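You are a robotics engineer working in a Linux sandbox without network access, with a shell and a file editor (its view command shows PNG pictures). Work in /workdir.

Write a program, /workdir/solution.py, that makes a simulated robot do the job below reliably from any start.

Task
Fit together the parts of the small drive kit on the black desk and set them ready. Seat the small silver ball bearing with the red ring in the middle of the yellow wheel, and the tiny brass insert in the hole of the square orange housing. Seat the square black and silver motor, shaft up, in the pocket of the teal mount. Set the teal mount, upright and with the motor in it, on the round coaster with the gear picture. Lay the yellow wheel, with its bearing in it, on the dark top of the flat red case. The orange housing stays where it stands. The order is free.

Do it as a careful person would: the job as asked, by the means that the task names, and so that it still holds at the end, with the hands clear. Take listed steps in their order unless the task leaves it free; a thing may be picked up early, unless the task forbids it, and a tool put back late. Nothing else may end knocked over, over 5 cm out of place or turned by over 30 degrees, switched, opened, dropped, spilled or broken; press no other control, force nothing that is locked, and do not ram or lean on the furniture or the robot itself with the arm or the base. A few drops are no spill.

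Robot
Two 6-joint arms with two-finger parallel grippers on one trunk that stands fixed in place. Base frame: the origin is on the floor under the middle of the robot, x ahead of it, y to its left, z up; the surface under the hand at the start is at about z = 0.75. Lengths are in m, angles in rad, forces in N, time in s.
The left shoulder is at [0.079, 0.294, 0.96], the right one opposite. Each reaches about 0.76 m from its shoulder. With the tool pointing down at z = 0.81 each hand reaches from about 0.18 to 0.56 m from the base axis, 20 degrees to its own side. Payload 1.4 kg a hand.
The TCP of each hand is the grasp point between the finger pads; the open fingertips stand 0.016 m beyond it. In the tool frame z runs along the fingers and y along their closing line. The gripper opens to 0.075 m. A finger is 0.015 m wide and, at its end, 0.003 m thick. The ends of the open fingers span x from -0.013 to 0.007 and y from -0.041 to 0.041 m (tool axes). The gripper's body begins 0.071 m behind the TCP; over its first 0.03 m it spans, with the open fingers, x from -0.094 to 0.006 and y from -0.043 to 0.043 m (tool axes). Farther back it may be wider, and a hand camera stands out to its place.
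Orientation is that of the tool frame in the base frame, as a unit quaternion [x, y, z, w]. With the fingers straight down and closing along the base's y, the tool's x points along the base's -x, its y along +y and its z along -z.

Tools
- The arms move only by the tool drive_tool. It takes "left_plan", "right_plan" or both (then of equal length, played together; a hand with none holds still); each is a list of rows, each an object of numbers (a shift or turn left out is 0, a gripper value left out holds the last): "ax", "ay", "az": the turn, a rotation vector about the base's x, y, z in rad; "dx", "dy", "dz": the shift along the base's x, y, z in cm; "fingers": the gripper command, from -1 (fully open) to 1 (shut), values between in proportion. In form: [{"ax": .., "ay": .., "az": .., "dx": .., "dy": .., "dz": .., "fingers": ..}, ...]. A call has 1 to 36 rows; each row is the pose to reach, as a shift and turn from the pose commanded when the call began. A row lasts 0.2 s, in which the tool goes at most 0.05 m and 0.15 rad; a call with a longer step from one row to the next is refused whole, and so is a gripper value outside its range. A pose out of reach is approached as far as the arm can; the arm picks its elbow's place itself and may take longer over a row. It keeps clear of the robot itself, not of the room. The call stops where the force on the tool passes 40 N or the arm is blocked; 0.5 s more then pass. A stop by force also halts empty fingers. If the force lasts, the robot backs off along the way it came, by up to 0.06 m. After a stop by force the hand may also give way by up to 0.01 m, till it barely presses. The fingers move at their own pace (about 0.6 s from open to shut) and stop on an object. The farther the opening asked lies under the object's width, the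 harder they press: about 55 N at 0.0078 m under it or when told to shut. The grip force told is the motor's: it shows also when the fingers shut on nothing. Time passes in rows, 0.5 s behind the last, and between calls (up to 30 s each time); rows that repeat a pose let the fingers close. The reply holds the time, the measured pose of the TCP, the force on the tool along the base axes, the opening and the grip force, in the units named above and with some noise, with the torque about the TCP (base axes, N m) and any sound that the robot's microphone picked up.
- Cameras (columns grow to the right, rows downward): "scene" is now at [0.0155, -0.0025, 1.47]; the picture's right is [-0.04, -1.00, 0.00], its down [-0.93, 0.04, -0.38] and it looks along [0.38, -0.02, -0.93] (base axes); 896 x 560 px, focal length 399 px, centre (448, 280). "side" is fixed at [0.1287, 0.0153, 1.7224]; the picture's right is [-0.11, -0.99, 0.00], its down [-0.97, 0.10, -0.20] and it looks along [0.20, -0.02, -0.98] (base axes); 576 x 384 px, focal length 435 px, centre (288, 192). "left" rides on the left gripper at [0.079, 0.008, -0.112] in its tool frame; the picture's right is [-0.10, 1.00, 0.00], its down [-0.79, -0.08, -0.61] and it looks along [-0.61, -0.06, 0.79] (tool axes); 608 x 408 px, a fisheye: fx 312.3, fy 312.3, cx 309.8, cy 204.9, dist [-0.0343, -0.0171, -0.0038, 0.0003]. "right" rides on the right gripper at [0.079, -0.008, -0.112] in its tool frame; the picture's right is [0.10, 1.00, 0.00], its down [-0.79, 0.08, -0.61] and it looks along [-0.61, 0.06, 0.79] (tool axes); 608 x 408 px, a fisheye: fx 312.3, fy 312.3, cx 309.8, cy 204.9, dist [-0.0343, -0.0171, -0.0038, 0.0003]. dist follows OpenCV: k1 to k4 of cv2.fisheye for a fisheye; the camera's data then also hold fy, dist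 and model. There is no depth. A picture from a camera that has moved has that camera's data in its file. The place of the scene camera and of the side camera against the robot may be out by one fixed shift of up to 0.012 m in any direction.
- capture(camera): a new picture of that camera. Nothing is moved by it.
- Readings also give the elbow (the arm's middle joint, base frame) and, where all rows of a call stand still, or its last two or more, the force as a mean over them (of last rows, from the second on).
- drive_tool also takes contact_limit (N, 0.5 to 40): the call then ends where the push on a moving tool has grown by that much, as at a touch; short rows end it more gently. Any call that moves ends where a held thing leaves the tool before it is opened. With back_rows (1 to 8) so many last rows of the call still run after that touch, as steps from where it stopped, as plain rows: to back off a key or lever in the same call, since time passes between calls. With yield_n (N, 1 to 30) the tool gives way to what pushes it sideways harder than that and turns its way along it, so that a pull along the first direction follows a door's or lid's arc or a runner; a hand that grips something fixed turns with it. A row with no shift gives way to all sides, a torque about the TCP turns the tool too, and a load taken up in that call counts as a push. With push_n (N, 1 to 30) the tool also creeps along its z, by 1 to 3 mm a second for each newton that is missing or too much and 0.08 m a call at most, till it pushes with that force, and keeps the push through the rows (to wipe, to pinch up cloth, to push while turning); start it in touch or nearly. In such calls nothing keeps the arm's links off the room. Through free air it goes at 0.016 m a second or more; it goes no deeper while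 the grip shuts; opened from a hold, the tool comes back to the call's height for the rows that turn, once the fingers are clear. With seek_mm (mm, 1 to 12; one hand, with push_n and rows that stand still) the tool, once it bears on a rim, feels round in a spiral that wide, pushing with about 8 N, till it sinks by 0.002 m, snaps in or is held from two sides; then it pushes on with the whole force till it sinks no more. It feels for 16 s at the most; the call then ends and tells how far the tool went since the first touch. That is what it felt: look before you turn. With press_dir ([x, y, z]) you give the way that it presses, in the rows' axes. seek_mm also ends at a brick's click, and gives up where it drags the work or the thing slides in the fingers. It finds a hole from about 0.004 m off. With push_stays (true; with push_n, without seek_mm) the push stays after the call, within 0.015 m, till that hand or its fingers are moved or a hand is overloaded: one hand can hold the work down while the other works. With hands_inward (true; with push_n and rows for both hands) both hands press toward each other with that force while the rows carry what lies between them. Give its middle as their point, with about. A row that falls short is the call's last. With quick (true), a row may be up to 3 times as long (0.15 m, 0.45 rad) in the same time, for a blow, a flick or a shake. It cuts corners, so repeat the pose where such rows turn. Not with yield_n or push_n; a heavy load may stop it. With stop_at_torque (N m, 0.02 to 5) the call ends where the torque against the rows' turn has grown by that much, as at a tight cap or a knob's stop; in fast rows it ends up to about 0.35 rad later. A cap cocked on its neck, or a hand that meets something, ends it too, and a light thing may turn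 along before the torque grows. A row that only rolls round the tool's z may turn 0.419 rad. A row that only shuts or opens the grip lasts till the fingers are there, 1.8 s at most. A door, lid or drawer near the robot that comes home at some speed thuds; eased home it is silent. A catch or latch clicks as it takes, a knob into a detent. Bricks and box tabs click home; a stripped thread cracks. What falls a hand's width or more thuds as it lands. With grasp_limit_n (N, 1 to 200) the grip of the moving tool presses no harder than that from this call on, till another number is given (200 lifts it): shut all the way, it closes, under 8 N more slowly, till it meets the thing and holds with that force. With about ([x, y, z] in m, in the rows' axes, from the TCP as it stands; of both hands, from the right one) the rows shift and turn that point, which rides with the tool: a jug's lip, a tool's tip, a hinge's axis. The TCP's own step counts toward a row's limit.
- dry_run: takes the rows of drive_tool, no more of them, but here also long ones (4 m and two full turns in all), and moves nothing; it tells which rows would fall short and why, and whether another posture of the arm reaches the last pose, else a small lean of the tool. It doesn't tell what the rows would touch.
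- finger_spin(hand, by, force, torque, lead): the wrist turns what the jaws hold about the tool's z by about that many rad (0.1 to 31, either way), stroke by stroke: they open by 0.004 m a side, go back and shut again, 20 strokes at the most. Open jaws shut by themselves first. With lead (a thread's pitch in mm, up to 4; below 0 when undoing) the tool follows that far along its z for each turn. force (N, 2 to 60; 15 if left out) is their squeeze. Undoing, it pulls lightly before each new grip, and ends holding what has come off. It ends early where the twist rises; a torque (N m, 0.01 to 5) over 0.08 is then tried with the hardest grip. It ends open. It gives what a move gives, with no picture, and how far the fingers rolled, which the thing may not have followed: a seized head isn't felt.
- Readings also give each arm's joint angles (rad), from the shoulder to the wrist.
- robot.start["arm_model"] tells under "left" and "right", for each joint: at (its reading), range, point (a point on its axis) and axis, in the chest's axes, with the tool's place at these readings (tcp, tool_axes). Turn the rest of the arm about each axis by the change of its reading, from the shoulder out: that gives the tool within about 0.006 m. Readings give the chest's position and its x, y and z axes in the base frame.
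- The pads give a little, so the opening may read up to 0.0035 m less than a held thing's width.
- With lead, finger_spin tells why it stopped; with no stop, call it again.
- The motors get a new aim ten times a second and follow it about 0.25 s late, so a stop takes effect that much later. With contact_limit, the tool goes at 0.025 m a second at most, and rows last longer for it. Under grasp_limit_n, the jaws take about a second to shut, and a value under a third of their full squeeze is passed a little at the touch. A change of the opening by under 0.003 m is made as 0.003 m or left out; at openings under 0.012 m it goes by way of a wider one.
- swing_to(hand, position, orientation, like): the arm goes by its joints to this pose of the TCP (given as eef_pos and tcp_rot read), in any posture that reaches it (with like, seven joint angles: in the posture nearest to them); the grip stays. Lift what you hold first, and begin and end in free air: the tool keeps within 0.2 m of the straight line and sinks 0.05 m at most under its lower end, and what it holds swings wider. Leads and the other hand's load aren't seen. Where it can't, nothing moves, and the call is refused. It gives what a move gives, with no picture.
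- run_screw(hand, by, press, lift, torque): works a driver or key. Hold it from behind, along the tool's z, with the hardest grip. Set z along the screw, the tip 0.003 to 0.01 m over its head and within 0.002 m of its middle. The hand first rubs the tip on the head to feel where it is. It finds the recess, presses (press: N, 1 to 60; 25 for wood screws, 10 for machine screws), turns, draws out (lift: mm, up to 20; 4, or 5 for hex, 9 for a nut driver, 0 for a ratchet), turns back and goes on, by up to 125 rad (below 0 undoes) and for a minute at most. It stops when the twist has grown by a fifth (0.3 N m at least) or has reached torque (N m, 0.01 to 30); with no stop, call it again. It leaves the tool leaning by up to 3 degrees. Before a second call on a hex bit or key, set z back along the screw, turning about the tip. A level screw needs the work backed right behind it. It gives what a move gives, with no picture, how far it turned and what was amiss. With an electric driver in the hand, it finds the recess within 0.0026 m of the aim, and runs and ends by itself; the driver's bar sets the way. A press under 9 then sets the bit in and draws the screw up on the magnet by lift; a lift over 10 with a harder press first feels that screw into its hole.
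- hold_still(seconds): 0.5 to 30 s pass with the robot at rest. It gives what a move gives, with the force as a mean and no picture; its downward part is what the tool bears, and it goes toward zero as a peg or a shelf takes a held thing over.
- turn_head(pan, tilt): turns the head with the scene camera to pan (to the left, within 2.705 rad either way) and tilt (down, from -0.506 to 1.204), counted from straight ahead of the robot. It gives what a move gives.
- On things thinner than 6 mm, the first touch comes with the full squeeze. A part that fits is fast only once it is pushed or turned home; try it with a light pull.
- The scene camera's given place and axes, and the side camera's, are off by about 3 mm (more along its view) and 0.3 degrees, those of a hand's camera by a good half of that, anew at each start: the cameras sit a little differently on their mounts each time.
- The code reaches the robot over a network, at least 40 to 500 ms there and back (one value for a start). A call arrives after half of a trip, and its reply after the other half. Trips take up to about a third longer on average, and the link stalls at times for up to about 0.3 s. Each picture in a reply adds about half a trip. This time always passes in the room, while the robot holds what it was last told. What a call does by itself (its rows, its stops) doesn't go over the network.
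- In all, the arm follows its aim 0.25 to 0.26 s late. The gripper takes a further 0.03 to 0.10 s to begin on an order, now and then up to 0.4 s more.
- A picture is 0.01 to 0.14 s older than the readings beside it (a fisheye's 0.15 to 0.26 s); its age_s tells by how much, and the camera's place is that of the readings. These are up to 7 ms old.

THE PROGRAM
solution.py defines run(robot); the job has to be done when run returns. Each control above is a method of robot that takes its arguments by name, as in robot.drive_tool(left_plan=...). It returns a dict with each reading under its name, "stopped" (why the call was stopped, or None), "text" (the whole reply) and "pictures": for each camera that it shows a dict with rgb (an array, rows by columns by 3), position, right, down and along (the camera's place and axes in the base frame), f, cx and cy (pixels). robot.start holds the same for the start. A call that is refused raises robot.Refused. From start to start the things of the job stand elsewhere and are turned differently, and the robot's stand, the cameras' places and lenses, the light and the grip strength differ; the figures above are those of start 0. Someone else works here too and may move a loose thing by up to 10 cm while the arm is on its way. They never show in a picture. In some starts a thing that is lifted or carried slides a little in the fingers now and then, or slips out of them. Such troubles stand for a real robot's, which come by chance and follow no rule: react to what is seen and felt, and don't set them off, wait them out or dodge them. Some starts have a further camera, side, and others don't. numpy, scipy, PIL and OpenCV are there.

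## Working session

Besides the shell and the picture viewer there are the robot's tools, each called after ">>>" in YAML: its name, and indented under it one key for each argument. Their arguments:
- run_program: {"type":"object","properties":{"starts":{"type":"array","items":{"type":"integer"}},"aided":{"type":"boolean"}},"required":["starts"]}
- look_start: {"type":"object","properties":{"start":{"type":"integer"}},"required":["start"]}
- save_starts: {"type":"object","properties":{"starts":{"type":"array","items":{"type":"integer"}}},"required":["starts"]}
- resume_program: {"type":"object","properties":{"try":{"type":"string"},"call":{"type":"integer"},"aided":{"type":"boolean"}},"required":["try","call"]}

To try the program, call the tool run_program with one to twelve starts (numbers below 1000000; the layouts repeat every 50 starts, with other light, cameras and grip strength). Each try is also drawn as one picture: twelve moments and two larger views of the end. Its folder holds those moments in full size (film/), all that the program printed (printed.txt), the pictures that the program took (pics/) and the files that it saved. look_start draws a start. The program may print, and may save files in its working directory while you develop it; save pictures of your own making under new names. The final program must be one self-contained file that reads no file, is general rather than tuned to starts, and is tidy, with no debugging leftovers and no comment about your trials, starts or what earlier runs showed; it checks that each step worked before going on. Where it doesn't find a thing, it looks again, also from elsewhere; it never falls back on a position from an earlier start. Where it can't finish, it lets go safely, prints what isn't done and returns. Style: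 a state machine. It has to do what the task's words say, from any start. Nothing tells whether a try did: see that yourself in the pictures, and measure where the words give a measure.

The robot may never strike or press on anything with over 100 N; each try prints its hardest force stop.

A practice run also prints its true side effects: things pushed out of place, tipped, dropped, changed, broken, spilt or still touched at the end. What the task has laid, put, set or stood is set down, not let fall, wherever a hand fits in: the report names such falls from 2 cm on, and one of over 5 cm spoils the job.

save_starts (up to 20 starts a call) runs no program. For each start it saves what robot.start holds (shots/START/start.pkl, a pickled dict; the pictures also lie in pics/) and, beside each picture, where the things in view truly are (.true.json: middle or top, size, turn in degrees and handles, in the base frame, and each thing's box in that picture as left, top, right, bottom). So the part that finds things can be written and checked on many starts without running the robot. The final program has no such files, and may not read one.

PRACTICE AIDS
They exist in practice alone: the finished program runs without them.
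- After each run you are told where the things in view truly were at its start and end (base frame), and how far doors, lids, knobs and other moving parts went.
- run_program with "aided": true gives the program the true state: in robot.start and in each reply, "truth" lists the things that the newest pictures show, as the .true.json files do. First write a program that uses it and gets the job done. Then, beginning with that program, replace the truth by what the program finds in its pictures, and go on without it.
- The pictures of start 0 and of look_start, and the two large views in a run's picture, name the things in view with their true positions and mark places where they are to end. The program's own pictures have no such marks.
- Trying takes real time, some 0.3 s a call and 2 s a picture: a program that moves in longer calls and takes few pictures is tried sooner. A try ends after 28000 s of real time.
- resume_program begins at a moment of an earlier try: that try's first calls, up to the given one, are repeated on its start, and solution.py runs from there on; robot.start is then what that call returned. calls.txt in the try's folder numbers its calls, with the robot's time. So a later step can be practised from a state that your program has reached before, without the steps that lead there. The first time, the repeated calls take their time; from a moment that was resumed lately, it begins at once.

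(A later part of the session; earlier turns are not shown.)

```bash
cd /workdir && ls && wc -l src/*.py
```

```text
V.pkl
a6.py
ba.py
build.py
cal.py
cam.py
dev.py
devtail.py
e1.py
e2.py
e3.py
ed.py
em.py
em2.py
exp.sh
fing.py
good_012.py
held.py
instr.py
j2.py
j3.py
j4.py
j5.py
j6.py
joints.py
kin.py
lg.py
p1.py
p2.py
p3.py
p4.py
p5.py
p6.py
p7.py
p8.py
pic.py
pics
prog.py
r11.sh
replay.py
runs
shots
show.py
snap.py
solution.py
src
src_012
src_015
src_old007
start0
summ.py
sv.py
t10.py
t11.py
t12.py
t13.py
t14.py
t15.py
t16.py
t2.py
t3.py
t4.py
t5.py
t6.py
t7.py
t8.py
t9.py
t_search.py
tr.py
tv.sh
v
vis.py
x1.py
x2.py
x3.py
x4.py
z.py
  132 src/a_geometry.py
  140 src/b_things.py
  176 src/c_view.py
  139 src/d_arm.py
  291 src/e_world.py
  156 src/f_plan.py
  450 src/g_job.py
 1484 total
```

```bash
cd /workdir && cat src/g_job.py
```

```text
# ------------------------------------------------------------------------------- the job

class Job:
    """The state machine. Each state is a method that returns the next state."""

    PARK = {"left": (0.25, 0.42, 0.98), "right": (0.25, -0.42, 0.98)}
    WORK = Level(np.array([0.41, 0.0, DESK]), 0.33)
    MIDDLE = np.array([0.38, 0.0, DESK])
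    HEAD_TILT = 1.05
    TRIES, LOWERINGS, STOPS = 10, 12, 15

    def __init__(self, robot):
        self.robot = robot
        self.arms = {side: Arm(robot, side) for side in SIDES}
        self.world = World(self.arms)
        self.planner = Planner(self.world)
        self.checked, self.parked, self.shifted = set(), set(), set()
        self.wrong = {name: [] for name in SHAPES}
        self.tries = dict.fromkeys(GRIPS, 0)
        self.step = self.plan = self.arm = self.view = self.yaw = None
        self.lowerings, self.stops = 0, []
        self.bias = np.zeros(3)

    def run(self):
        state = self.begin
        while state:
            try:
                state = state()
            except (Stopped, self.robot.Refused) as stop:
                self.stops.append(str(stop))
                state = self.recover if len(self.stops) < 2 * self.STOPS else self.report

    # Knowing.

    def undone(self):
        return [step for step in STEPS if step.part not in self.checked or self.world.parent[step.part] != step.host]

    def missing(self):
        return [name for name in SHAPES if self.world.parent[name] == LOST]

    def held(self):
        return self.step is not None and self.world.parent[self.step.part] in SIDES

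    def gripping(self):
        return -4.5 * MM < self.arm.opening - GRIPS[self.step.part].width < 2 * MM

    def hand(self):
        return self.world.pose(self.arm.side)

    def hold(self):
        return self.world.relative(self.arm.side, self.step.part)

    def in_target(self):
        """The part's foot against the middle of the place that it goes to."""
        return (self.world.pose(self.step.part) - self.planner.target(self.step))[:3, 3]

    def in_place(self):
        offset = self.in_target()
        return abs(offset[2] - self.step.seat) < 1 * MM + self.step.play and np.hypot(*offset[:2]) < 1 * MM + 3 * self.step.play

    # Seeing.

    def capture(self, camera):
        """A picture that was taken at rest."""
        for _ in range(3):
            view = View(camera, self.robot.capture(camera=camera)["pictures"][camera])
            if camera not in SIDES or self.arms[camera].at_rest(view):
                break
            self.arms[camera].read(self.robot.hold_still(seconds=0.5))
        return view

    def look(self, camera=None, view=None):
        """Takes in a picture; tells for each thing in plain view whether it is where it was."""
        camera, world = camera or self.arm.side, self.world
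        self.view = view or self.capture(camera)
        if camera in SIDES and self.held():
            world.allow_sliding(self.view, self.step.part)
        elif camera in SIDES:
            self.arms[camera].find_fingers(self.view)
        for name in world.known():
            if world.parent[name] not in SIDES:
                world.loosen(name, (0.1 * MM, 0.1 * MM, 0, 0, 0, 0.002))
        return world.observe(self.view)

    def shows(self, sight, name):
        """Whether a thing, or what rides on it, was seen in its place."""
        return any(sight.get(member) for member in self.world.family(name))

    def find(self, name, near=None):
        """Searches the last picture for a thing, all over the desk or near a place."""
        desk = self.WORK if near is None else Level(np.r_[near[:2], DESK], 0.13)
        finds = [self.world.search(self.view, name, level, self.wrong[name]) for level in [desk] + self.world.levels(name, near)]
        scores = [score - 0.05 * (k > 0) for k, (score, _) in enumerate(finds)]
        if max(scores) > (0.52 if self.view.camera in SIDES else 0.45):
            self.checked -= set(self.world.family(name))
            self.world.put(name, finds[np.argmax(scores)][1], (4 * MM, 4 * MM, 0, 0, 0, 0.08))
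            return True
        return False

    def scan(self, camera):
        """Takes a picture and searches it for whatever is missing or no longer in its place."""
        sight, world = self.look(camera), self.world
        found = False
        for name in SHAPES:
            if world.parent[name] == LOST:
                found |= not self.held() and self.find(name)
            elif sight.get(name) is False and world.parent[name] not in (*SIDES, HOSTS.get(name, LOST)):
                if self.find(name, world.pose(name)[:3, 3]):
                    found = True
                elif len(self.parked) == len(SIDES) and not self.shows(sight, name):
                    world.parent[name] = LOST
                    found |= self.find(name)
        if found:
            world.observe(self.view)

    def viewpoints(self):
        """Brings one camera after another to bear on the desk."""
        if "side" in self.robot.start["pictures"]:
            yield "side"
        for pan, tilt in ((0.4, 1.1), (-0.4, 1.1), (0.0, self.HEAD_TILT)):
            self.robot.turn_head(pan=pan, tilt=tilt)
            yield "scene"
        for side, sign in zip(SIDES, (1, -1)):
            for x, y, tilt in ((0.3, 0.2, 0), (0.43, 0.2, 0.2), (0.43, 0.04, 0.2), (0.3, 0.04, 0)):
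                self.travel(self.arms[side], frame(tool_axes(0, tilt), (x, sign * y, DESK + 0.13)), OPEN)
                yield side
            self.park()

    # Moving.

    def travel(self, arm, goal, opening=None):
        """A free move above all the things, straight in the joints."""
        target = self.world.joints(arm.side, goal)[0]
        count = 3 + math.ceil(np.abs(target - arm.q).max() / 0.09)
        share = (1 - np.cos(np.arange(1, count + 1) / count * math.pi)) / 2
        self.arm = arm
        self.parked.discard(arm.side)
        arm.follow(arm.q + share[:, None] * (target - arm.q), opening)

    def glide(self, *corners, pace=15 * MM):
        """A move along straight lines that starts and ends gently."""
        corners = [self.hand(), *corners]
        lengths = [np.linalg.norm((b - a)[:3, 3]) + 0.15 * np.linalg.norm(turn_between(a, b)) for a, b in zip(corners, corners[1:])]
        poses = np.vstack([between(a, b, 1 + int(length / (0.5 * MM))) for a, b, length in zip(corners, corners[1:], lengths)])
        count = 2 + math.ceil(sum(lengths) / pace)
        share = (1 - np.cos(np.arange(1, count + 1) / count * math.pi)) / 2
        self.arm.follow(self.world.joints(self.arm.side, poses[np.rint(share * (len(poses) - 1)).astype(int)], self.arm.q)[0])

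    def error(self, goal):
        """The way from the fingertips, or the held part's foot, to their place at a goal."""
        point = np.linalg.inv(self.hold())[:3, 3] if self.held() else TIP
        return mapped(goal, point)[0] - mapped(self.hand(), point)[0]

    def steer(self, goal, play, slack):
        """Comes to a goal to within play sideways and slack in height; soft joints may need some tries."""
        goal = self.world.hand(self.arm.side, self.world.joints(self.arm.side, goal, self.arm.q)[0])
        bias = np.zeros(3)
        for _ in range(6):
            error = self.error(goal)
            beside = np.hypot(*error[:2]) > play or np.linalg.norm(turn_between(self.hand(), goal)) > 0.04
            if not beside and abs(error[2]) < slack:
                return
            if not beside and -6 * MM < error[2] < 0:
                self.arm.nudge(error[2] * UP)
            else:
                self.glide(shifted(goal, bias))
                bias += 0.4 * np.clip(self.error(goal), -4 * MM, 4 * MM)

    def touch_down(self, floor, depth):
        """Lowers the held part till it bears lightly on a floor of that height, or sinks depth below it."""
        stalled = 0.0
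        for _ in range(16):
            height = self.in_target()[2] - floor
            if height < -depth or stalled > (4 * MM if height < 2 * MM else 14 * MM):
                return
            sink = np.clip(height + depth, 2.5 * MM, 6 * MM)
            self.arm.nudge(-sink * UP)
            gone = height + floor - self.in_target()[2]
            stalled = stalled + sink - gone if gone < 0.4 * sink else 0.0

    def rise(self):
        """Goes straight up until the fingertips are above all the things."""
        hand = self.hand()
        lack = DESK + HOVER - mapped(hand, TIP)[0, 2]
        if lack > 4 * MM:
            self.glide(shifted(hand, lack * UP))

    def park(self):
        for side in SIDES:
            if side not in self.parked:
                self.arm = self.arms[side]
                self.rise()
                self.travel(self.arm, frame(tool_axes(0, 0), self.PARK[side]), OPEN)
                self.parked.add(side)

    def visit(self, place):
        """Takes a hand's camera to a new view of a place."""
        self.rise()
        views = {side: self.planner.viewpoint(side, place) for side in SIDES}
        side = min(SIDES, key=lambda side: views[side][0] + 0.5 * (side in self.parked))
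        if views[side][0] < math.inf:
            if side != self.arm.side:
                self.park()
            self.travel(self.arms[side], views[side][1], OPEN)

    def over_part(self, height):
        """The tool pose that grips the part, raised by height."""
        part, heading = self.world.pose(self.step.part), self.plan.heading
        if SHAPES[self.step.part].period:
            heading += wrapped(yaw_of(part) - heading, math.pi / 2)
        return self.planner.grasp(self.arm.side, part[:3, 3] + height * UP, heading, self.plan.tilt, GRIPS[self.step.part].tips)

    def over_host(self, height):
        """The tool pose that holds the part upright with its foot that high in the host."""
        target, yaw = self.planner.target(self.step), self.yaw
        if keyed(self.step):
            yaw += wrapped(yaw_of(target) - yaw, math.pi / 2)
        return upright(target[:3, 3] + height * UP + self.bias, yaw) @ self.hold()

    # States.

    def begin(self):
        """Finds the things, and learns from the first pictures where the hands truly are."""
        self.robot.turn_head(pan=0.0, tilt=self.HEAD_TILT)
        self.park()
        self.scan("scene")
        for side, arm in self.arms.items():
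            posture, arm.q = arm.q, arm.rest
            self.look(side, View(side, self.robot.start["pictures"][side]))
            arm.q = posture
        return self.look_around if self.missing() else self.choose

    def survey(self):
        """With the hands out of the way, finds whatever is new or has been moved."""
        self.park()
        self.scan("scene")
        return self.look_around if self.missing() else self.choose

    def look_around(self):
        """Searches from other viewpoints; at last it doubts the places that it has ruled out."""
        for camera in self.viewpoints():
            self.scan(camera)
            if not self.missing():
                break
        self.park()
        self.robot.turn_head(pan=0.0, tilt=self.HEAD_TILT)
        doubted = [name for name in self.missing() if self.wrong[name]]
        for name in doubted:
            self.wrong[name].clear()
        return self.survey if doubted else self.choose

    def choose(self):
        """Takes the first step whose turn has come; a thing that no hand can serve is shifted first."""
        known, undone = self.world.known(), self.undone()
        if not known or len(self.stops) > self.STOPS:
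            return self.report
        if self.planner.back == math.inf:
            self.planner.back = max(self.world.pose(name)[0, 3] for name in known) + 0.045
        due = [step for step in undone if step.part in known and step.host in known and self.tries[step.part] < self.TRIES
               and all(other.host != step.part for other in undone)]
        detours = (self.planner.to_desk(name, self.MIDDLE) for step in due for name in step[:2]
                   if name in GRIPS and name not in self.shifted)
        for self.step in itertools.chain(due, detours):
            placed = self.step.host and self.in_place()
            self.plan = None if placed else self.planner.plan(self.step)
            if placed or self.plan:
                self.tries[self.step.part] += 1
                if self.step.host is None:
                    self.shifted.add(self.step.part)
                return self.check if placed else self.approach
        return self.report

    def approach(self):
        """Comes down on the part, picture by picture."""
        if self.plan.side != self.arm.side:
            self.park()
        self.arm, part = self.arms[self.plan.side], self.step.part
        self.travel(self.arm, self.over_part(HOVER - GRIPS[part].tips), OPEN)
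        if not self.shows(self.look(), part):
            return self.seek
        self.arm.grip(approach_opening(part))
        top = SHAPES[part].top - GRIPS[part].tips
        for height, play in ((top + 30 * MM, 4 * MM), (top + 7 * MM, 2 * MM)):
            self.steer(self.over_part(height), play, 3 * MM)
            if not self.shows(self.look(), part):
                return self.seek
        for _ in range(3):
            self.steer(self.over_part(0), 1.5 * MM, 0.9 * MM)
            self.look()
            if np.linalg.norm(self.error(self.over_part(0)) * [1, 1, 1.5]) < 2.4 * MM:
                break
        return self.grasp

    def seek(self):
        """The part is not where it should be: lets go, and searches round there from two sides."""
        part, world = self.step.part, self.world
        place = world.pose(part)[:3, 3]
        world.parent[part], self.arm.load = LOST, 0.0
        self.arm.grip(max(self.arm.opening, approach_opening(part)))
        self.rise()
        self.arm.grip(OPEN)
        for again in (False, True):
            if again:
                self.visit(np.r_[place[:2], DESK])
            self.look()
            if self.find(part, place) and self.shows(world.observe(self.view), part):
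                return self.survey
            world.parent[part] = LOST
        self.wrong[part].append(place)
        return self.survey

    def grasp(self):
        """Shuts the fingers, which centre the part, and notes how it sits in them."""
        part, arm = self.step.part, self.arm
        arm.grip(0)
        if not self.gripping():
            return self.seek
        self.world.attach(part, arm.side)
        self.world.local[part][1, 3] = arm.finger_shift[1]
        self.world.loosen(part, (0.5 * MM, 1 * MM, 0.2 * MM, 0.02, 0.01, 0.03))
        self.checked -= set(self.world.family(part))
        self.lowerings, self.bias = 0, np.zeros(3)
        self.look()
        arm.load = sum(GRIPS[name].weight for name in self.world.family(part))
        self.glide(shifted(self.hand(), 14 * MM * UP), pace=6 * MM)
        return self.carry

    def carry(self):
        """Takes the part on a low way to just over its place."""
        self.look()
        self.scan("scene")
        way = self.planner.way(self.arm.side, self.step, self.hold(), self.hand())
        if not way:
            return self.put_down
        self.yaw = way.yaw
        self.steer(way.corners[0], 6 * MM, 4 * MM)
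        self.glide(*way.corners[1:])
        return self.align

    def align(self):
        """Comes down to just over the mouth, picture by picture."""
        step = self.step
        for gap in (5, 4, 4, 4):
            if not self.look().get(step.host, step.host is None):
                return self.seek_host
            offset = self.in_target()
            aside = np.hypot(*offset[:2])
            if aside < 1 * MM + step.play and offset[2] < step.mouth + 7 * MM:
                break
            self.glide(self.over_host(step.mouth + gap * MM + min(aside, 8 * MM) / 2))
        return self.lower

    def seek_host(self):
        """The host is not where it was seen: searches for it with the part in hand."""
        host, place = self.step.host, self.world.pose(self.step.host)[:3, 3]
        self.lowerings += 1
        if not (self.find(host, place) and self.world.observe(self.view).get(host)):
            self.scan("scene")
        if self.lowerings < self.LOWERINGS and np.linalg.norm(self.world.pose(host)[:3, 3] - place) > 1 * MM:
            return self.carry
        return self.put_down

    def lower(self):
        """Lets the part into the mouth; if it lands on the rim, learns from that and lifts it again."""
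        step = self.step
        self.glide(self.over_host(step.mouth + 1.5 * MM), self.over_host(max(step.seat, step.mouth - 1.5 * MM)), pace=3 * MM)
        if step.seat == step.mouth:
            return self.release
        self.touch_down(step.mouth, 2.5 * MM)
        self.world.loosen(step.host, (0.5 * MM, 0.5 * MM, 0, 0, 0, 0.01))
        self.look()
        offset = self.in_target()
        if step.mouth - offset[2] > (1.2 * MM if np.hypot(*offset[:2]) < 0.8 * step.play else 1.8 * MM):
            return self.release
        self.bias -= 0.3 * np.clip(offset, -2 * MM, 2 * MM) * (1 - UP)
        self.world.slide_along_sight(step.part, self.arm.side, step.mouth - offset[2])
        self.lowerings += 1
        self.glide(shifted(self.hand(), 10 * MM * UP))
        return self.align if self.lowerings < self.LOWERINGS else self.put_down

    def put_down(self):
        """Turns to a spot on the desk, when the part can't be put in place as it is held."""
        part = self.step.part
        if self.step.host is None:
            self.step = self.step._replace(spot=(*self.world.pose(part)[:2, 3], DESK))
            self.yaw = yaw_of(self.world.pose(part))
            return self.align
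        self.step = self.planner.to_desk(part, self.world.pose(part)[:3, 3])
        return self.carry

    def release(self):
        """Sets the part right down, lets go and draws the fingers up."""
        step, arm = self.step, self.arm
        self.touch_down(self.planner.release_height(arm.side, step, self.hold()), 4 * MM)
        arm.grip(release_opening(step.part))
        arm.load = 0.0
        self.world.attach(step.part, step.host)
        self.glide(shifted(self.hand(), 20 * MM * UP), pace=8 * MM)
        return self.check

    def check(self):
        """Sees from two sides whether the part is home, and whether its rider still is."""
        step, world = self.step, self.world
        local = world.relative(step.part, step.host)
        world.put(step.part, upright((*local[:2, 3], step.spot[2] + step.seat), yaw_of(local)),
                  (1.5 * MM, 1.5 * MM, 3 * MM, 0.04, 0.04, 0.05), step.host)
        if step.host in GRIPS and world.parent[step.host] is None:
            world.loosen(step.host, (1.5 * MM, 1.5 * MM, 0, 0, 0, 0.04))
        riders = world.family(step.part)[1:]
        for rider in riders:
            world.loosen(rider, (0.7 * MM, 0.7 * MM, 0, 0, 0, 0.02))
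        seen = 0
        for attempt in range(3):
            if attempt or self.arm.side in self.parked:
                self.visit(world.pose(step.part)[:3, 3] + SHAPES[step.part].top * UP)
            sight = self.look()
            self.checked.update(rider for rider in riders if sight.get(rider))
            seen += self.shows(sight, step.part)
            if seen == 2:
                break
        if not seen:
            return self.seek
        if self.in_place():
            self.checked.add(step.part)
        return self.survey

    def recover(self):
        """After a move that ended early: sees if the part is still held, and draws back."""
        if self.held() and ("left the tool" in self.stops[-1] or not self.gripping()):
            return self.seek
        self.glide(shifted(self.hand(), 20 * MM * UP))
        if not self.held():
            return self.survey
        return self.put_down if len(self.stops) > self.STOPS else self.carry

    def report(self):
        """Lets go, if it still holds something, and tells how the job stands."""
        if self.held():
            with contextlib.suppress(Stopped, self.robot.Refused):
                self.arm.grip(release_opening(self.step.part))
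        undone = self.undone()
        for step in undone:
            print(f"Not done: the {step.part} is not {'in' if step.seat < step.mouth else 'on'} the {step.host}.")
        if not undone:
            print("The kit is fitted together and set ready.")
        return None


def run(robot):
    Job(robot).run()
```

```bash
cd /workdir && cat src/a_geometry.py src/b_things.py src/c_view.py
```

```text
"""Fits the drive kit together and sets it ready.

The head camera finds the things. A Kalman filter matches edge models of them to every
picture and so learns where they are, where the hands truly are and how a part sits in the
fingers. A state machine (class Job) takes each part to its place and checks every step.
"""
import contextlib
import itertools
import math
from collections import namedtuple

import cv2
import numpy as np
from scipy.ndimage import gaussian_filter1d
from scipy.spatial import ConvexHull
from scipy.spatial.transform import Rotation

MM = 0.001
DESK = 0.75
HOVER = 92 * MM
UP = np.array([0.0, 0.0, 1.0])
SIDES = ("left", "right")


# ------------------------------------------------------------------------------ geometry

def skew(v):
    return np.array([[0, -v[2], v[1]], [v[2], 0, -v[0]], [-v[1], v[0], 0]])


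def unit(vectors):
    return vectors / (np.linalg.norm(vectors, axis=-1, keepdims=True) + 1e-12)


def turn(vector):
    return Rotation.from_rotvec(vector).as_matrix()


def turn_between(a, b):
    """The rotation vector that takes pose a to pose b, in base axes."""
    return Rotation.from_matrix(b[..., :3, :3] @ np.swapaxes(a[..., :3, :3], -1, -2)).as_rotvec()


def frame(rotation, place):
    """4x4 poses from rotations and places."""
    rotation, place = np.asarray(rotation), np.asarray(place)
    pose = np.zeros(np.broadcast(rotation[..., 0, 0], place[..., 0]).shape + (4, 4))
    pose[..., :3, :3], pose[..., :3, 3], pose[..., 3, 3] = rotation, place, 1
    return pose


def upright(place, yaw=0.0):
    return frame(turn(np.multiply.outer(yaw, UP)), place)


def shifted(pose, shift):
    return frame(pose[..., :3, :3], pose[..., :3, 3] + shift)


def mapped(pose, points):
    return points @ np.swapaxes(pose[..., :3, :3], -1, -2) + pose[..., None, :3, 3]


def yaw_of(pose):
    """The turn about the vertical of a thing, or the heading of a hand."""
    return math.atan2(-pose[0, 1], pose[1, 1])


def wrapped(angle, period=2 * math.pi):
    return (angle + period / 2) % period - period / 2


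def tool_axes(heading, tilt):
    """Fingers down, their tips swung forward by tilt about the level closing line."""
    return turn(np.multiply.outer(heading, UP)) @ turn([0, -tilt, 0]) @ np.diag([-1.0, 1.0, -1.0])


def between(a, b, count):
    """Poses on the straight way from a to b, with b as the last."""
    share = np.arange(1, count + 1)[:, None] / count
    return frame(turn(share * turn_between(a, b)) @ a[:3, :3], a[:3, 3] + share * (b - a)[:3, 3])


def circle(radius, count=32, centre=(0, 0)):
    """An outline as points (mm) and outward normals."""
    angles = (np.arange(count) + 0.5) * 2 * math.pi / count
    normals = np.c_[np.cos(angles), np.sin(angles)]
    return normals * radius + centre, normals


def rectangle(half_x, half_y, count=8, corner=3):
    points, normals = [], []
    for out, half, nx, ny in ((half_x, half_y, 1, 0), (half_y, half_x, 0, 1),
                              (half_x, half_y, -1, 0), (half_y, half_x, 0, -1)):
        along = np.linspace(corner - half, half - corner, count)
        points.append(np.c_[nx * out - ny * along, ny * out + nx * along])
        normals.append(np.tile([float(nx), float(ny)], (count, 1)))
    return np.vstack(points), np.vstack(normals)


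def joined(outlines):
    return tuple(np.vstack(column) for column in zip(*outlines))


def raised(outline, height):
    return np.c_[outline[0], np.full(len(outline[0]), height)] * MM


class Solid:
    """The convex hull of some corners."""

    def __init__(self, corners):
        self.corners = corners
        planes = np.unique(ConvexHull(corners).equations.round(7), axis=0)
        self.normals, self.offsets = planes[:, :3].T, -planes[:, 3]

    def distance(self, pose, points):
        return ((points - pose[:3, 3]) @ pose[:3, :3] @ self.normals - self.offsets).max(-1)

    def entry(self, pose, eye, points, margin):
        """Where rays from the eye (0) through the points (1) enter it; inf if they miss."""
        origin = (eye - pose[:3, 3]) @ pose[:3, :3]
        rate = (points - eye) @ pose[:3, :3] @ self.normals
        share = (self.offsets + margin - origin @ self.normals) / np.where(np.abs(rate) < 1e-12, 1e-12, rate)
        first, last = np.where(rate < 0, share, 0).max(1), np.where(rate >= 0, share, 9).min(1)
        return np.where(first < last, first, np.inf)


def prism(outline, bottom, top):
    return Solid(np.vstack([raised(outline, bottom), raised(outline, top)]))


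# ---------------------------------------------------------------------------- the things

CHANNELS = {"yellow": (0.5, 0.5, -1), "orange": (1, 0, -1), "teal": (-1, 0.5, 0.5),
            "red": (1, -0.5, -0.5), "grey": (0.33, 0.34, 0.33), "warm": (0.7, 0.3, 0), "rust": (1, -1, 0)}
FAR, ALL, NEAR = -1, 0, 1

# An edge is a level outline (mm). Its inside is brighter (sign 1), darker (-1) or either
# (0) in its channel. It shows on the side far from the camera, on the near side or all round. It counts
# "always", from "close" by or from "afar", while the thing is "empty", or while it is "apart"
# from its host or "at" it, since bare metal mirrors what is round it.
Edge = namedtuple("Edge", "outline height channel sign side when", defaults=("always",))


class Shape:
    """A thing's model: convex solids, edges, a patch of known colour and its symmetry.

    The plainer a thing is, the more a search insists on bare surface round it.
    """

    def __init__(self, solids, edges, patch, colour, period=0.0, plainness=0.4):
        self.solids = [prism(*body) for body in solids]
        self.base = raised(solids[0][0], 0)
        self.radius = np.hypot(*self.base[:, :2].T).max()
        self.top = patch[1] * MM
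        self.patch = raised(*patch)
        self.colour = unit(np.array(colour))
        self.period, self.plainness = period, plainness
        self.edges = edges
        self.points = np.vstack([raised(edge.outline, edge.height) for edge in edges])
        self.normals = np.pad(np.vstack([edge.outline[1] for edge in edges]), ((0, 0), (0, 1)))
        self.group = np.repeat(np.arange(len(edges)), [len(edge.outline[0]) for edge in edges])
        self.channel, self.sign, self.side, self.when = (
            np.array(column)[self.group] for column in list(zip(*edges))[2:])


def box(half_x, half_y):
    return rectangle(half_x, half_y, 7, 0)


MOTOR_SIDES = rectangle(21.1, 21.1, 10, 5)
SCREW_HOLES = joined([circle(1.15, 5, (x, y)) for x in (-15.5, 15.5) for y in (-15.5, 15.5)])

SHAPES = {
    "coaster": Shape(
        [(circle(50, 16), 0, 8)],
        [Edge(circle(49.9, 40), 8.2, "grey", 1, FAR), Edge(circle(44.4, 40), 7.8, "grey", -1, ALL)],
        (circle(47, 16), 8), (1, 0.97, 1)),
    "mount": Shape(
        [(box(45, 28), 0, 4), (box(28, 28), 4, 25)],
        [Edge(rectangle(27.85, 27.85), 24.7, "teal", 1, FAR),
         Edge(rectangle(44.8, 27.8, 12), 3.0, "teal", 1, FAR),
         Edge(rectangle(44.9, 28, 12), 1.6, "teal", 1, NEAR),
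         Edge(rectangle(22.9, 22.9), 24.3, "teal", -1, ALL)],
        (rectangle(25.5, 25.5, 4), 25), (0.2, 1, 1), math.pi),
    "wheel": Shape(
        [(circle(22, 16), 0, 16)],
        [Edge(circle(22.1), 15.9, "yellow", 1, FAR), Edge(circle(21.7), 0, "yellow", 1, NEAR),
         Edge(circle(11.85, 24), 16, "warm", -1, ALL, "empty")],
        (circle(17, 12), 16), (1, 0.92, 0.17)),
    "housing": Shape(
        [(box(25, 25), 0, 20), (circle(11, 16), 20, 23.5)],
        [Edge(rectangle(25.27, 25.27), 20, "orange", 1, FAR),
         Edge(rectangle(25.06, 25.06), -0.2, "orange", 1, NEAR),
         Edge(circle(5.68, 20), 23.4, "warm", -1, ALL, "empty")],
        (rectangle(18, 18, 4), 20), (1, 0.5, 0.17), math.pi / 2),
    "case": Shape(
        [(box(62, 35), 0, 20)],
        [Edge(rectangle(62.9, 35.4, 8, 15), 16.3, "red", 1, FAR),
         Edge(rectangle(62.5, 34.9, 8, 15), 2.5, "red", 1, NEAR),
         Edge(rectangle(52.6, 26, 8, 12), 20.8, "red", -1, ALL)],
        (rectangle(57, 30, 4, 15), 19), (1, 0.25, 0.25), math.pi),
    "motor": Shape(
        [(box(21, 21), 0, 34.4), (box(17, 17), 34.4, 38), (circle(2.5, 8), 38, 60)],
        [Edge(MOTOR_SIDES, 34.7, "grey", 1, ALL, "afar"), Edge(MOTOR_SIDES, 34.7, "grey", 0, ALL, "close"),
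         Edge(MOTOR_SIDES, 6.7, "grey", -1, NEAR, "close"), Edge(MOTOR_SIDES, 2.6, "grey", 1, NEAR, "close"),
         Edge(circle(11, 28), 38, "grey", 0, NEAR, "close"), Edge(SCREW_HOLES, 38.7, "grey", -1, ALL, "close")],
        (circle(14, 12), 38), (1, 1, 1), math.pi / 2, plainness=1.2),
    "bearing": Shape(
        [(circle(11, 16), 0, 7)],
        [Edge(circle(8.6, 24), 6.8, "red", 1, ALL), Edge(circle(5.65, 16), 6.8, "red", -1, ALL, "close"),
         Edge(circle(11.1, 24), 6.9, "grey", 1, ALL, "apart"), Edge(circle(3.55, 12), 6.9, "grey", -1, ALL, "apart"),
         Edge(circle(10.9, 24), 6.9, "yellow", -1, ALL, "at")],
        (circle(7.1, 12), 7), (1, 0.5, 0.5), plainness=3),
    "insert": Shape(
        [(circle(4.4, 16), 0, 9)],
        [Edge(circle(4.6, 20), 8.7, "orange", 1, ALL, "apart"), Edge(circle(4.4, 28), 8.9, "rust", -1, ALL, "at")],
        (circle(3, 8), 9), (1, 0.75, 0.35), plainness=3),
}

# How a part is gripped: its width, the height of the fingertips over its foot, its weight (N).
Grip = namedtuple("Grip", "width tips weight")
GRIPS = {"insert": Grip(9 * MM, 4 * MM, 0.0), "bearing": Grip(22 * MM, 3.8 * MM, 0.1),
         "motor": Grip(42 * MM, 23 * MM, 2.5), "wheel": Grip(44 * MM, 4 * MM, 0.3),
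         "mount": Grip(56 * MM, 9 * MM, 0.4)}

# Where a part goes: the heights of the host's mouth and seat and how far off it may come down.
# A step without a host takes the part to a spot on the desk.
Step = namedtuple("Step", "part host mouth seat play spot", defaults=((0, 0, 0),))
STEPS = (Step("insert", "housing", 23.5 * MM, 20 * MM, 0.9 * MM),
         Step("bearing", "wheel", 16 * MM, 12.5 * MM, 0.7 * MM),
         Step("motor", "mount", 25 * MM, 5 * MM, 1.2 * MM),
         Step("wheel", "case", 20 * MM, 20 * MM, 3 * MM),
         Step("mount", "coaster", 8 * MM, 8 * MM, 3 * MM))
GOALS = {step[:2]: step for step in STEPS}
HOSTS = {step.part: step.host for step in STEPS if step.seat < step.mouth}


# ------------------------------------------------------------------------------ the hand

OPEN = 75 * MM
TIP = np.array([1.5, 0, 16]) * MM
TIP_HALF = 5.5 * MM
CAMERA_PLACES = {"left": MM * np.array([79, 7.8, -112.3]), "right": MM * np.array([79, -7.8, -112.3])}

# One finger in the tool frame (mm), y counted from its pad.
FINGER_OUTLINE = MM * np.array([
    (-7.4, 0, 12.2), (-11.4, 0, 8.2), (-16.2, 0, 2.2), (-21.7, 0, -5.8), (-27, 0, -13.8),
    (-31.9, 0, -21.8), (-37, 0, -29.8), (-43.6, 0, -37.8), (7.4, 1.4, 12.2), (7.4, 2.7, 8.2),
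    (7.4, 3.8, 2.2), (7.4, 5.2, -5.8), (7.4, 6.8, -13.8), (7.4, 10, -21.8), (7.4, 13.3, -29.8),
    (7.4, 16.6, -37.8), (7.4, 20, -45.8), (3.4, 0, 14.5), (-0.6, 0, 14.8)])
FINGER_SKIN = MM * np.array([
    (x, y, z) for z, back, thick in ((16, -4, 3), (8, -11, 4), (0, -18, 5), (-10, -25, 6), (-22, -32, 10),
                                     (-34, -41, 15), (-46, -50, 20), (-60, -60, 22))
    for x in np.linspace(back, 7.4, 2 + (7 - back) // 12) for y in (0, thick)])
FINGER_SOLIDS = [Solid(FINGER_SKIN * [1, sign, 1]) for sign in (1, -1)]
PALM_SOLID = Solid(MM * np.array([(x, y, z) for x in (-94, 8) for y in (-50, 50) for z in (-62, -140)]))

# Balls (x, y, z, radius) that cover the gripper's body, the wrist and the camera on its stalk.
HAND_BALLS = MM * np.array(
    [(x, y, -86, 16) for x in (-80, -56, -32, -8) for y in (-36, -12, 12, 36)]
    + [(-44, 0, -130, 48), (-44, 0, -186, 48), (85, 0, -120, 28), (55, 0, -120, 14), (28, 0, -120, 14)])
CUBE = np.array([(x, y, z) for x in (-1, 1) for y in (-1, 1) for z in (-1, 1)])
HAND_SOLID = Solid((HAND_BALLS[:, None, :3] + HAND_BALLS[:, None, 3:] * CUBE).reshape(-1, 3))


def both_fingers(points, opening):
    one = points + [0, opening / 2, 0]
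    return np.vstack([one, one * [1, -1, 1]])


# ------------------------------------------------------------------------------ pictures

Outline = namedtuple("Outline", "index points pixels normals share")
STEEP = math.sin(math.radians(33))


class View:
    """One picture with its lens. pose is the best guess of the camera's true pose."""

    BORDER = 130

    def __init__(self, camera, picture):
        self.camera = camera
        self.rgb = picture["rgb"].astype(np.float32)
        self.size = np.array(self.rgb.shape[1::-1])
        axes = Rotation.from_matrix(np.array([picture[key] for key in ("right", "down", "along")]).T)
        self.told = self.pose = frame(axes.as_matrix(), picture["position"])
        self.focal = np.array([picture["f"], picture.get("fy", picture["f"])])
        self.centre = np.array([picture["cx"], picture["cy"]]) - 0.5
        self.fisheye = np.r_[1, picture["dist"]][::-1] if picture.get("model") == "fisheye" else None
        self.blocks = []
        self.cache = {}

    @property
    def eye(self):
        return self.pose[:3, 3]

    def image(self, points):
        """Pixels of points given in the camera's frame."""
        if self.fisheye is None:
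            return points[..., :2] / np.maximum(points[..., 2:], 1e-3) * self.focal + self.centre
        off = np.hypot(points[..., 0], points[..., 1]) + 1e-12
        angle = np.minimum(np.arctan2(off, points[..., 2]), 1.35)
        bent = angle * np.polyval(self.fisheye, angle ** 2)
        return points[..., :2] * (bent / off)[..., None] * self.focal + self.centre

    def project(self, points):
        return self.image((points - self.eye) @ self.pose[:3, :3])

    def inside(self, pixels):
        ok = ((pixels > 3) & (pixels < self.size - 4)).all(-1)
        return ok if self.fisheye is None else ok & (np.linalg.norm(pixels - self.centre, axis=-1) < 292)

    def jacobian(self, points):
        """Pixels per metre that the points move: (points, 2, 3)."""
        return np.moveaxis(self.project(points + 1e-5 * np.eye(3)[:, None]) - self.project(points), 0, 2) / 1e-5

    def scale(self, point):
        return self.focal[0] / np.linalg.norm(point - self.eye)

    @staticmethod
    def sample(image, pixels, mode=cv2.INTER_LINEAR):
        pixels = pixels.astype(np.float32)
        return cv2.remap(image, pixels[..., 0], pixels[..., 1], mode, borderMode=cv2.BORDER_REPLICATE)

    def channel(self, name):
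        if name not in self.cache:
            self.cache[name] = self.rgb @ np.float32(CHANNELS[name])
        return self.cache[name]

    def directions(self, name, blur):
        """The channel's gradient, squashed to about unit length on a clear edge."""
        if (name, blur) not in self.cache:
            smooth = cv2.GaussianBlur(self.channel(name), (0, 0), blur)
            slope = np.dstack([cv2.Sobel(smooth, -1, 1, 0), cv2.Sobel(smooth, -1, 0, 1)]) / 8
            slope /= np.linalg.norm(slope, axis=2, keepdims=True) + 2.7 / blur
            self.cache[name, blur] = np.pad(slope, ((self.BORDER,) * 2, (self.BORDER,) * 2, (0, 0)))
        return self.cache[name, blur]

    def outline(self, shape, pose, others, conditions):
        """The edge points of a thing at this pose that the picture should show."""
        points, normals = mapped(pose, shape.points), shape.normals @ pose[:3, :3].T
        sight = unit(self.eye - points)
        rim = shape.side != ALL
        ok = ~rim | ((normals * sight).sum(1) * shape.side > 0.15 * (shape.side == NEAR))
        conditions = ["always", "close" if self.scale(pose[:3, 3]) > 1 / MM else "afar", *conditions]
        ok &= np.isin(shape.when, conditions) & (sight @ pose[:3, 2] > 0.2)
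        beside = points + 2 * MM * np.where(rim[:, None], normals, sight)
        for solid in shape.solids:
            hit = solid.entry(pose, self.eye, beside, -0.3 * MM)
            ok &= np.where(shape.side == FAR, np.isinf(hit), hit > 1)
        unhidden = max(1, ok.sum())
        pixels = self.project(points)
        ok &= self.inside(pixels)
        for solid, where in list(others) + self.blocks:
            if ok.any():
                ok[ok] = solid.entry(where, self.eye, points[ok], 0.7 * MM) > 1
        points, normals, pixels = points[ok], normals[ok], pixels[ok]
        along = self.project(points + np.cross(pose[:3, 2], normals) * 1e-4) - pixels
        across = unit(along[:, ::-1] * [-1, 1])
        across *= np.sign(((self.project(points + normals * 1e-4) - pixels) * across).sum(1))[:, None]
        return Outline(np.flatnonzero(ok), points, pixels, across, ok.sum() / unhidden)

    def slide(self, shape, outline, reach, blur=0.9):
        """The best score (0 to 1) of the outline when slid by up to reach pixels, and that shift."""
        reach = int(min(reach, self.BORDER))
        score = np.zeros((2 * reach + 1, 2 * reach + 1), np.float32)
        corners = np.rint(outline.pixels).astype(int) + self.BORDER - reach
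        for (u, v), normal, k in zip(corners, outline.normals.astype(np.float32), outline.index):
            fall = self.directions(shape.channel[k], blur)[v:v + 2 * reach + 1, u:u + 2 * reach + 1] @ -normal
            score += fall * int(shape.sign[k]) if shape.sign[k] else np.abs(fall)
        _, best, _, place = cv2.minMaxLoc(score)
        return best / len(corners), np.array(place) - reach

    def edges(self, shape, outline, reach):
        """How far along its normal each point's edge lies (pixels), and how strong it is."""
        steps = np.arange(-reach - 2.5, reach + 2.51, 0.25)
        lines = outline.pixels[:, None] + outline.normals[:, None] * steps[:, None]
        along = outline.normals[:, None, ::-1] * [-1, 1]
        profile = np.zeros(lines.shape[:2], np.float32)
        channels = shape.channel[outline.index]
        for name in set(channels):
            own = channels == name
            for aside in (-0.7, 0, 0.7):
                profile[own] += self.sample(self.channel(name), lines[own] + aside * along[own], cv2.INTER_CUBIC) / 3
        fall, sign = -4 * gaussian_filter1d(profile, 2.6, order=1, mode="nearest"), shape.sign[outline.index, None]
        fall = np.where(sign, fall * sign, np.abs(fall))
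        middle, steps = fall[:, 1:-1], steps[1:-1]
        peak = (middle > fall[:, :-2]) & (middle >= fall[:, 2:]) & (np.abs(steps) <= reach) & (middle > 2.5)
        merit = peak * np.sqrt(np.abs(middle)) / (1 + (steps / (0.6 * reach)) ** 2)
        best, found = merit.argmax(1), merit.max(1) > 0
        before, top, after = (fall[np.arange(len(best)), best + k] for k in range(3))
        offset = steps[best] + 0.125 * (before - after) / np.minimum(before - 2 * top + after, -1e-6)
        return offset * found, top * found

    def tint(self, shape, pose):
        """How well the colour of the thing's patch agrees with the picture (0 to 1)."""
        colours = self.sample(self.rgb, self.project(mapped(pose, shape.patch))[None])[0] + 1
        angles = np.arccos(np.minimum(unit(colours) @ shape.colour, 1))
        return 1 / (1 + (np.quantile(angles, 0.4) / 0.3) ** 4)

    def uncovered(self, others):
        """A mask of the picture without the hand and the other things."""
        mask = self.inside(np.dstack(np.meshgrid(*map(np.arange, self.size)))).astype(np.uint8)
        for solid, where in others + self.blocks:
            pixels = self.project(mapped(where, solid.corners))
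            if self.inside(pixels).any():
                cv2.fillConvexPoly(mask, cv2.convexHull(np.rint(pixels).astype(np.int32)), 0)
        return cv2.erode(mask, np.ones((5, 5)))

    def blobs(self, shape, centre, reach, others):
        """Places on the level of centre, within reach, where a spot of the thing's size stands out.

        Each comes with a merit (0 to 1) that is high where bare surface lies all round it.
        """
        pitch = min(2 * MM, shape.radius / 4)
        steps = np.arange(-reach, reach, pitch)
        grid = np.stack(np.meshgrid(centre[0] + steps, centre[1] + steps, centre[2]), -1)[:, :, 0]
        pixels, mask = self.project(grid + UP * shape.top), self.uncovered(others)
        shown = (self.sample(mask, pixels, cv2.INTER_NEAREST) > 0) & (unit(self.eye - grid)[..., 2] > STEEP)
        if not shown.any():
            return []
        surface = np.median(self.sample(self.rgb, pixels)[shown], axis=0) + 1
        above = self.sample(self.channel(shape.edges[0].channel), pixels)
        above[~shown] = np.median(above[shown])
        width = 0.6 * shape.radius / pitch
        spot = cv2.GaussianBlur(above, (0, 0), width) - cv2.GaussianBlur(above, (0, 0), 2 * width)
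        peaks = (spot == cv2.dilate(spot, np.ones((7, 7)))) & (spot > 1) & shown
        if not peaks.any():
            return []
        places, ring = grid[peaks], raised(circle(shape.radius / MM + 5, 24), 0)
        beyond = (places - self.eye) @ ring.T > 0
        around = self.project(places[:, None] + ring + beyond[..., None] * UP * shape.top)
        colours, free = self.sample(self.rgb, around), self.sample(mask, around, cv2.INTER_NEAREST)
        gain = colours.sum(-1) / surface.sum()
        plain = (gain < 1.7) & (np.linalg.norm(colours - gain[..., None] * surface, axis=-1) < 16)
        bare = (plain * free).sum(1) / np.maximum(free.sum(1), 6)
        merit = bare ** shape.plainness
        return [(places[k], merit[k]) for k in np.argsort(-spot[peaks] * bare ** 3)]

    def contrast(self):
        smooth = cv2.GaussianBlur(np.log(self.rgb + 10), (0, 0), 0.8)
        slope = np.sqrt((cv2.Sobel(smooth, -1, 1, 0) ** 2 + cv2.Sobel(smooth, -1, 0, 1) ** 2).mean(2))
        return slope / (slope + 0.5)
```

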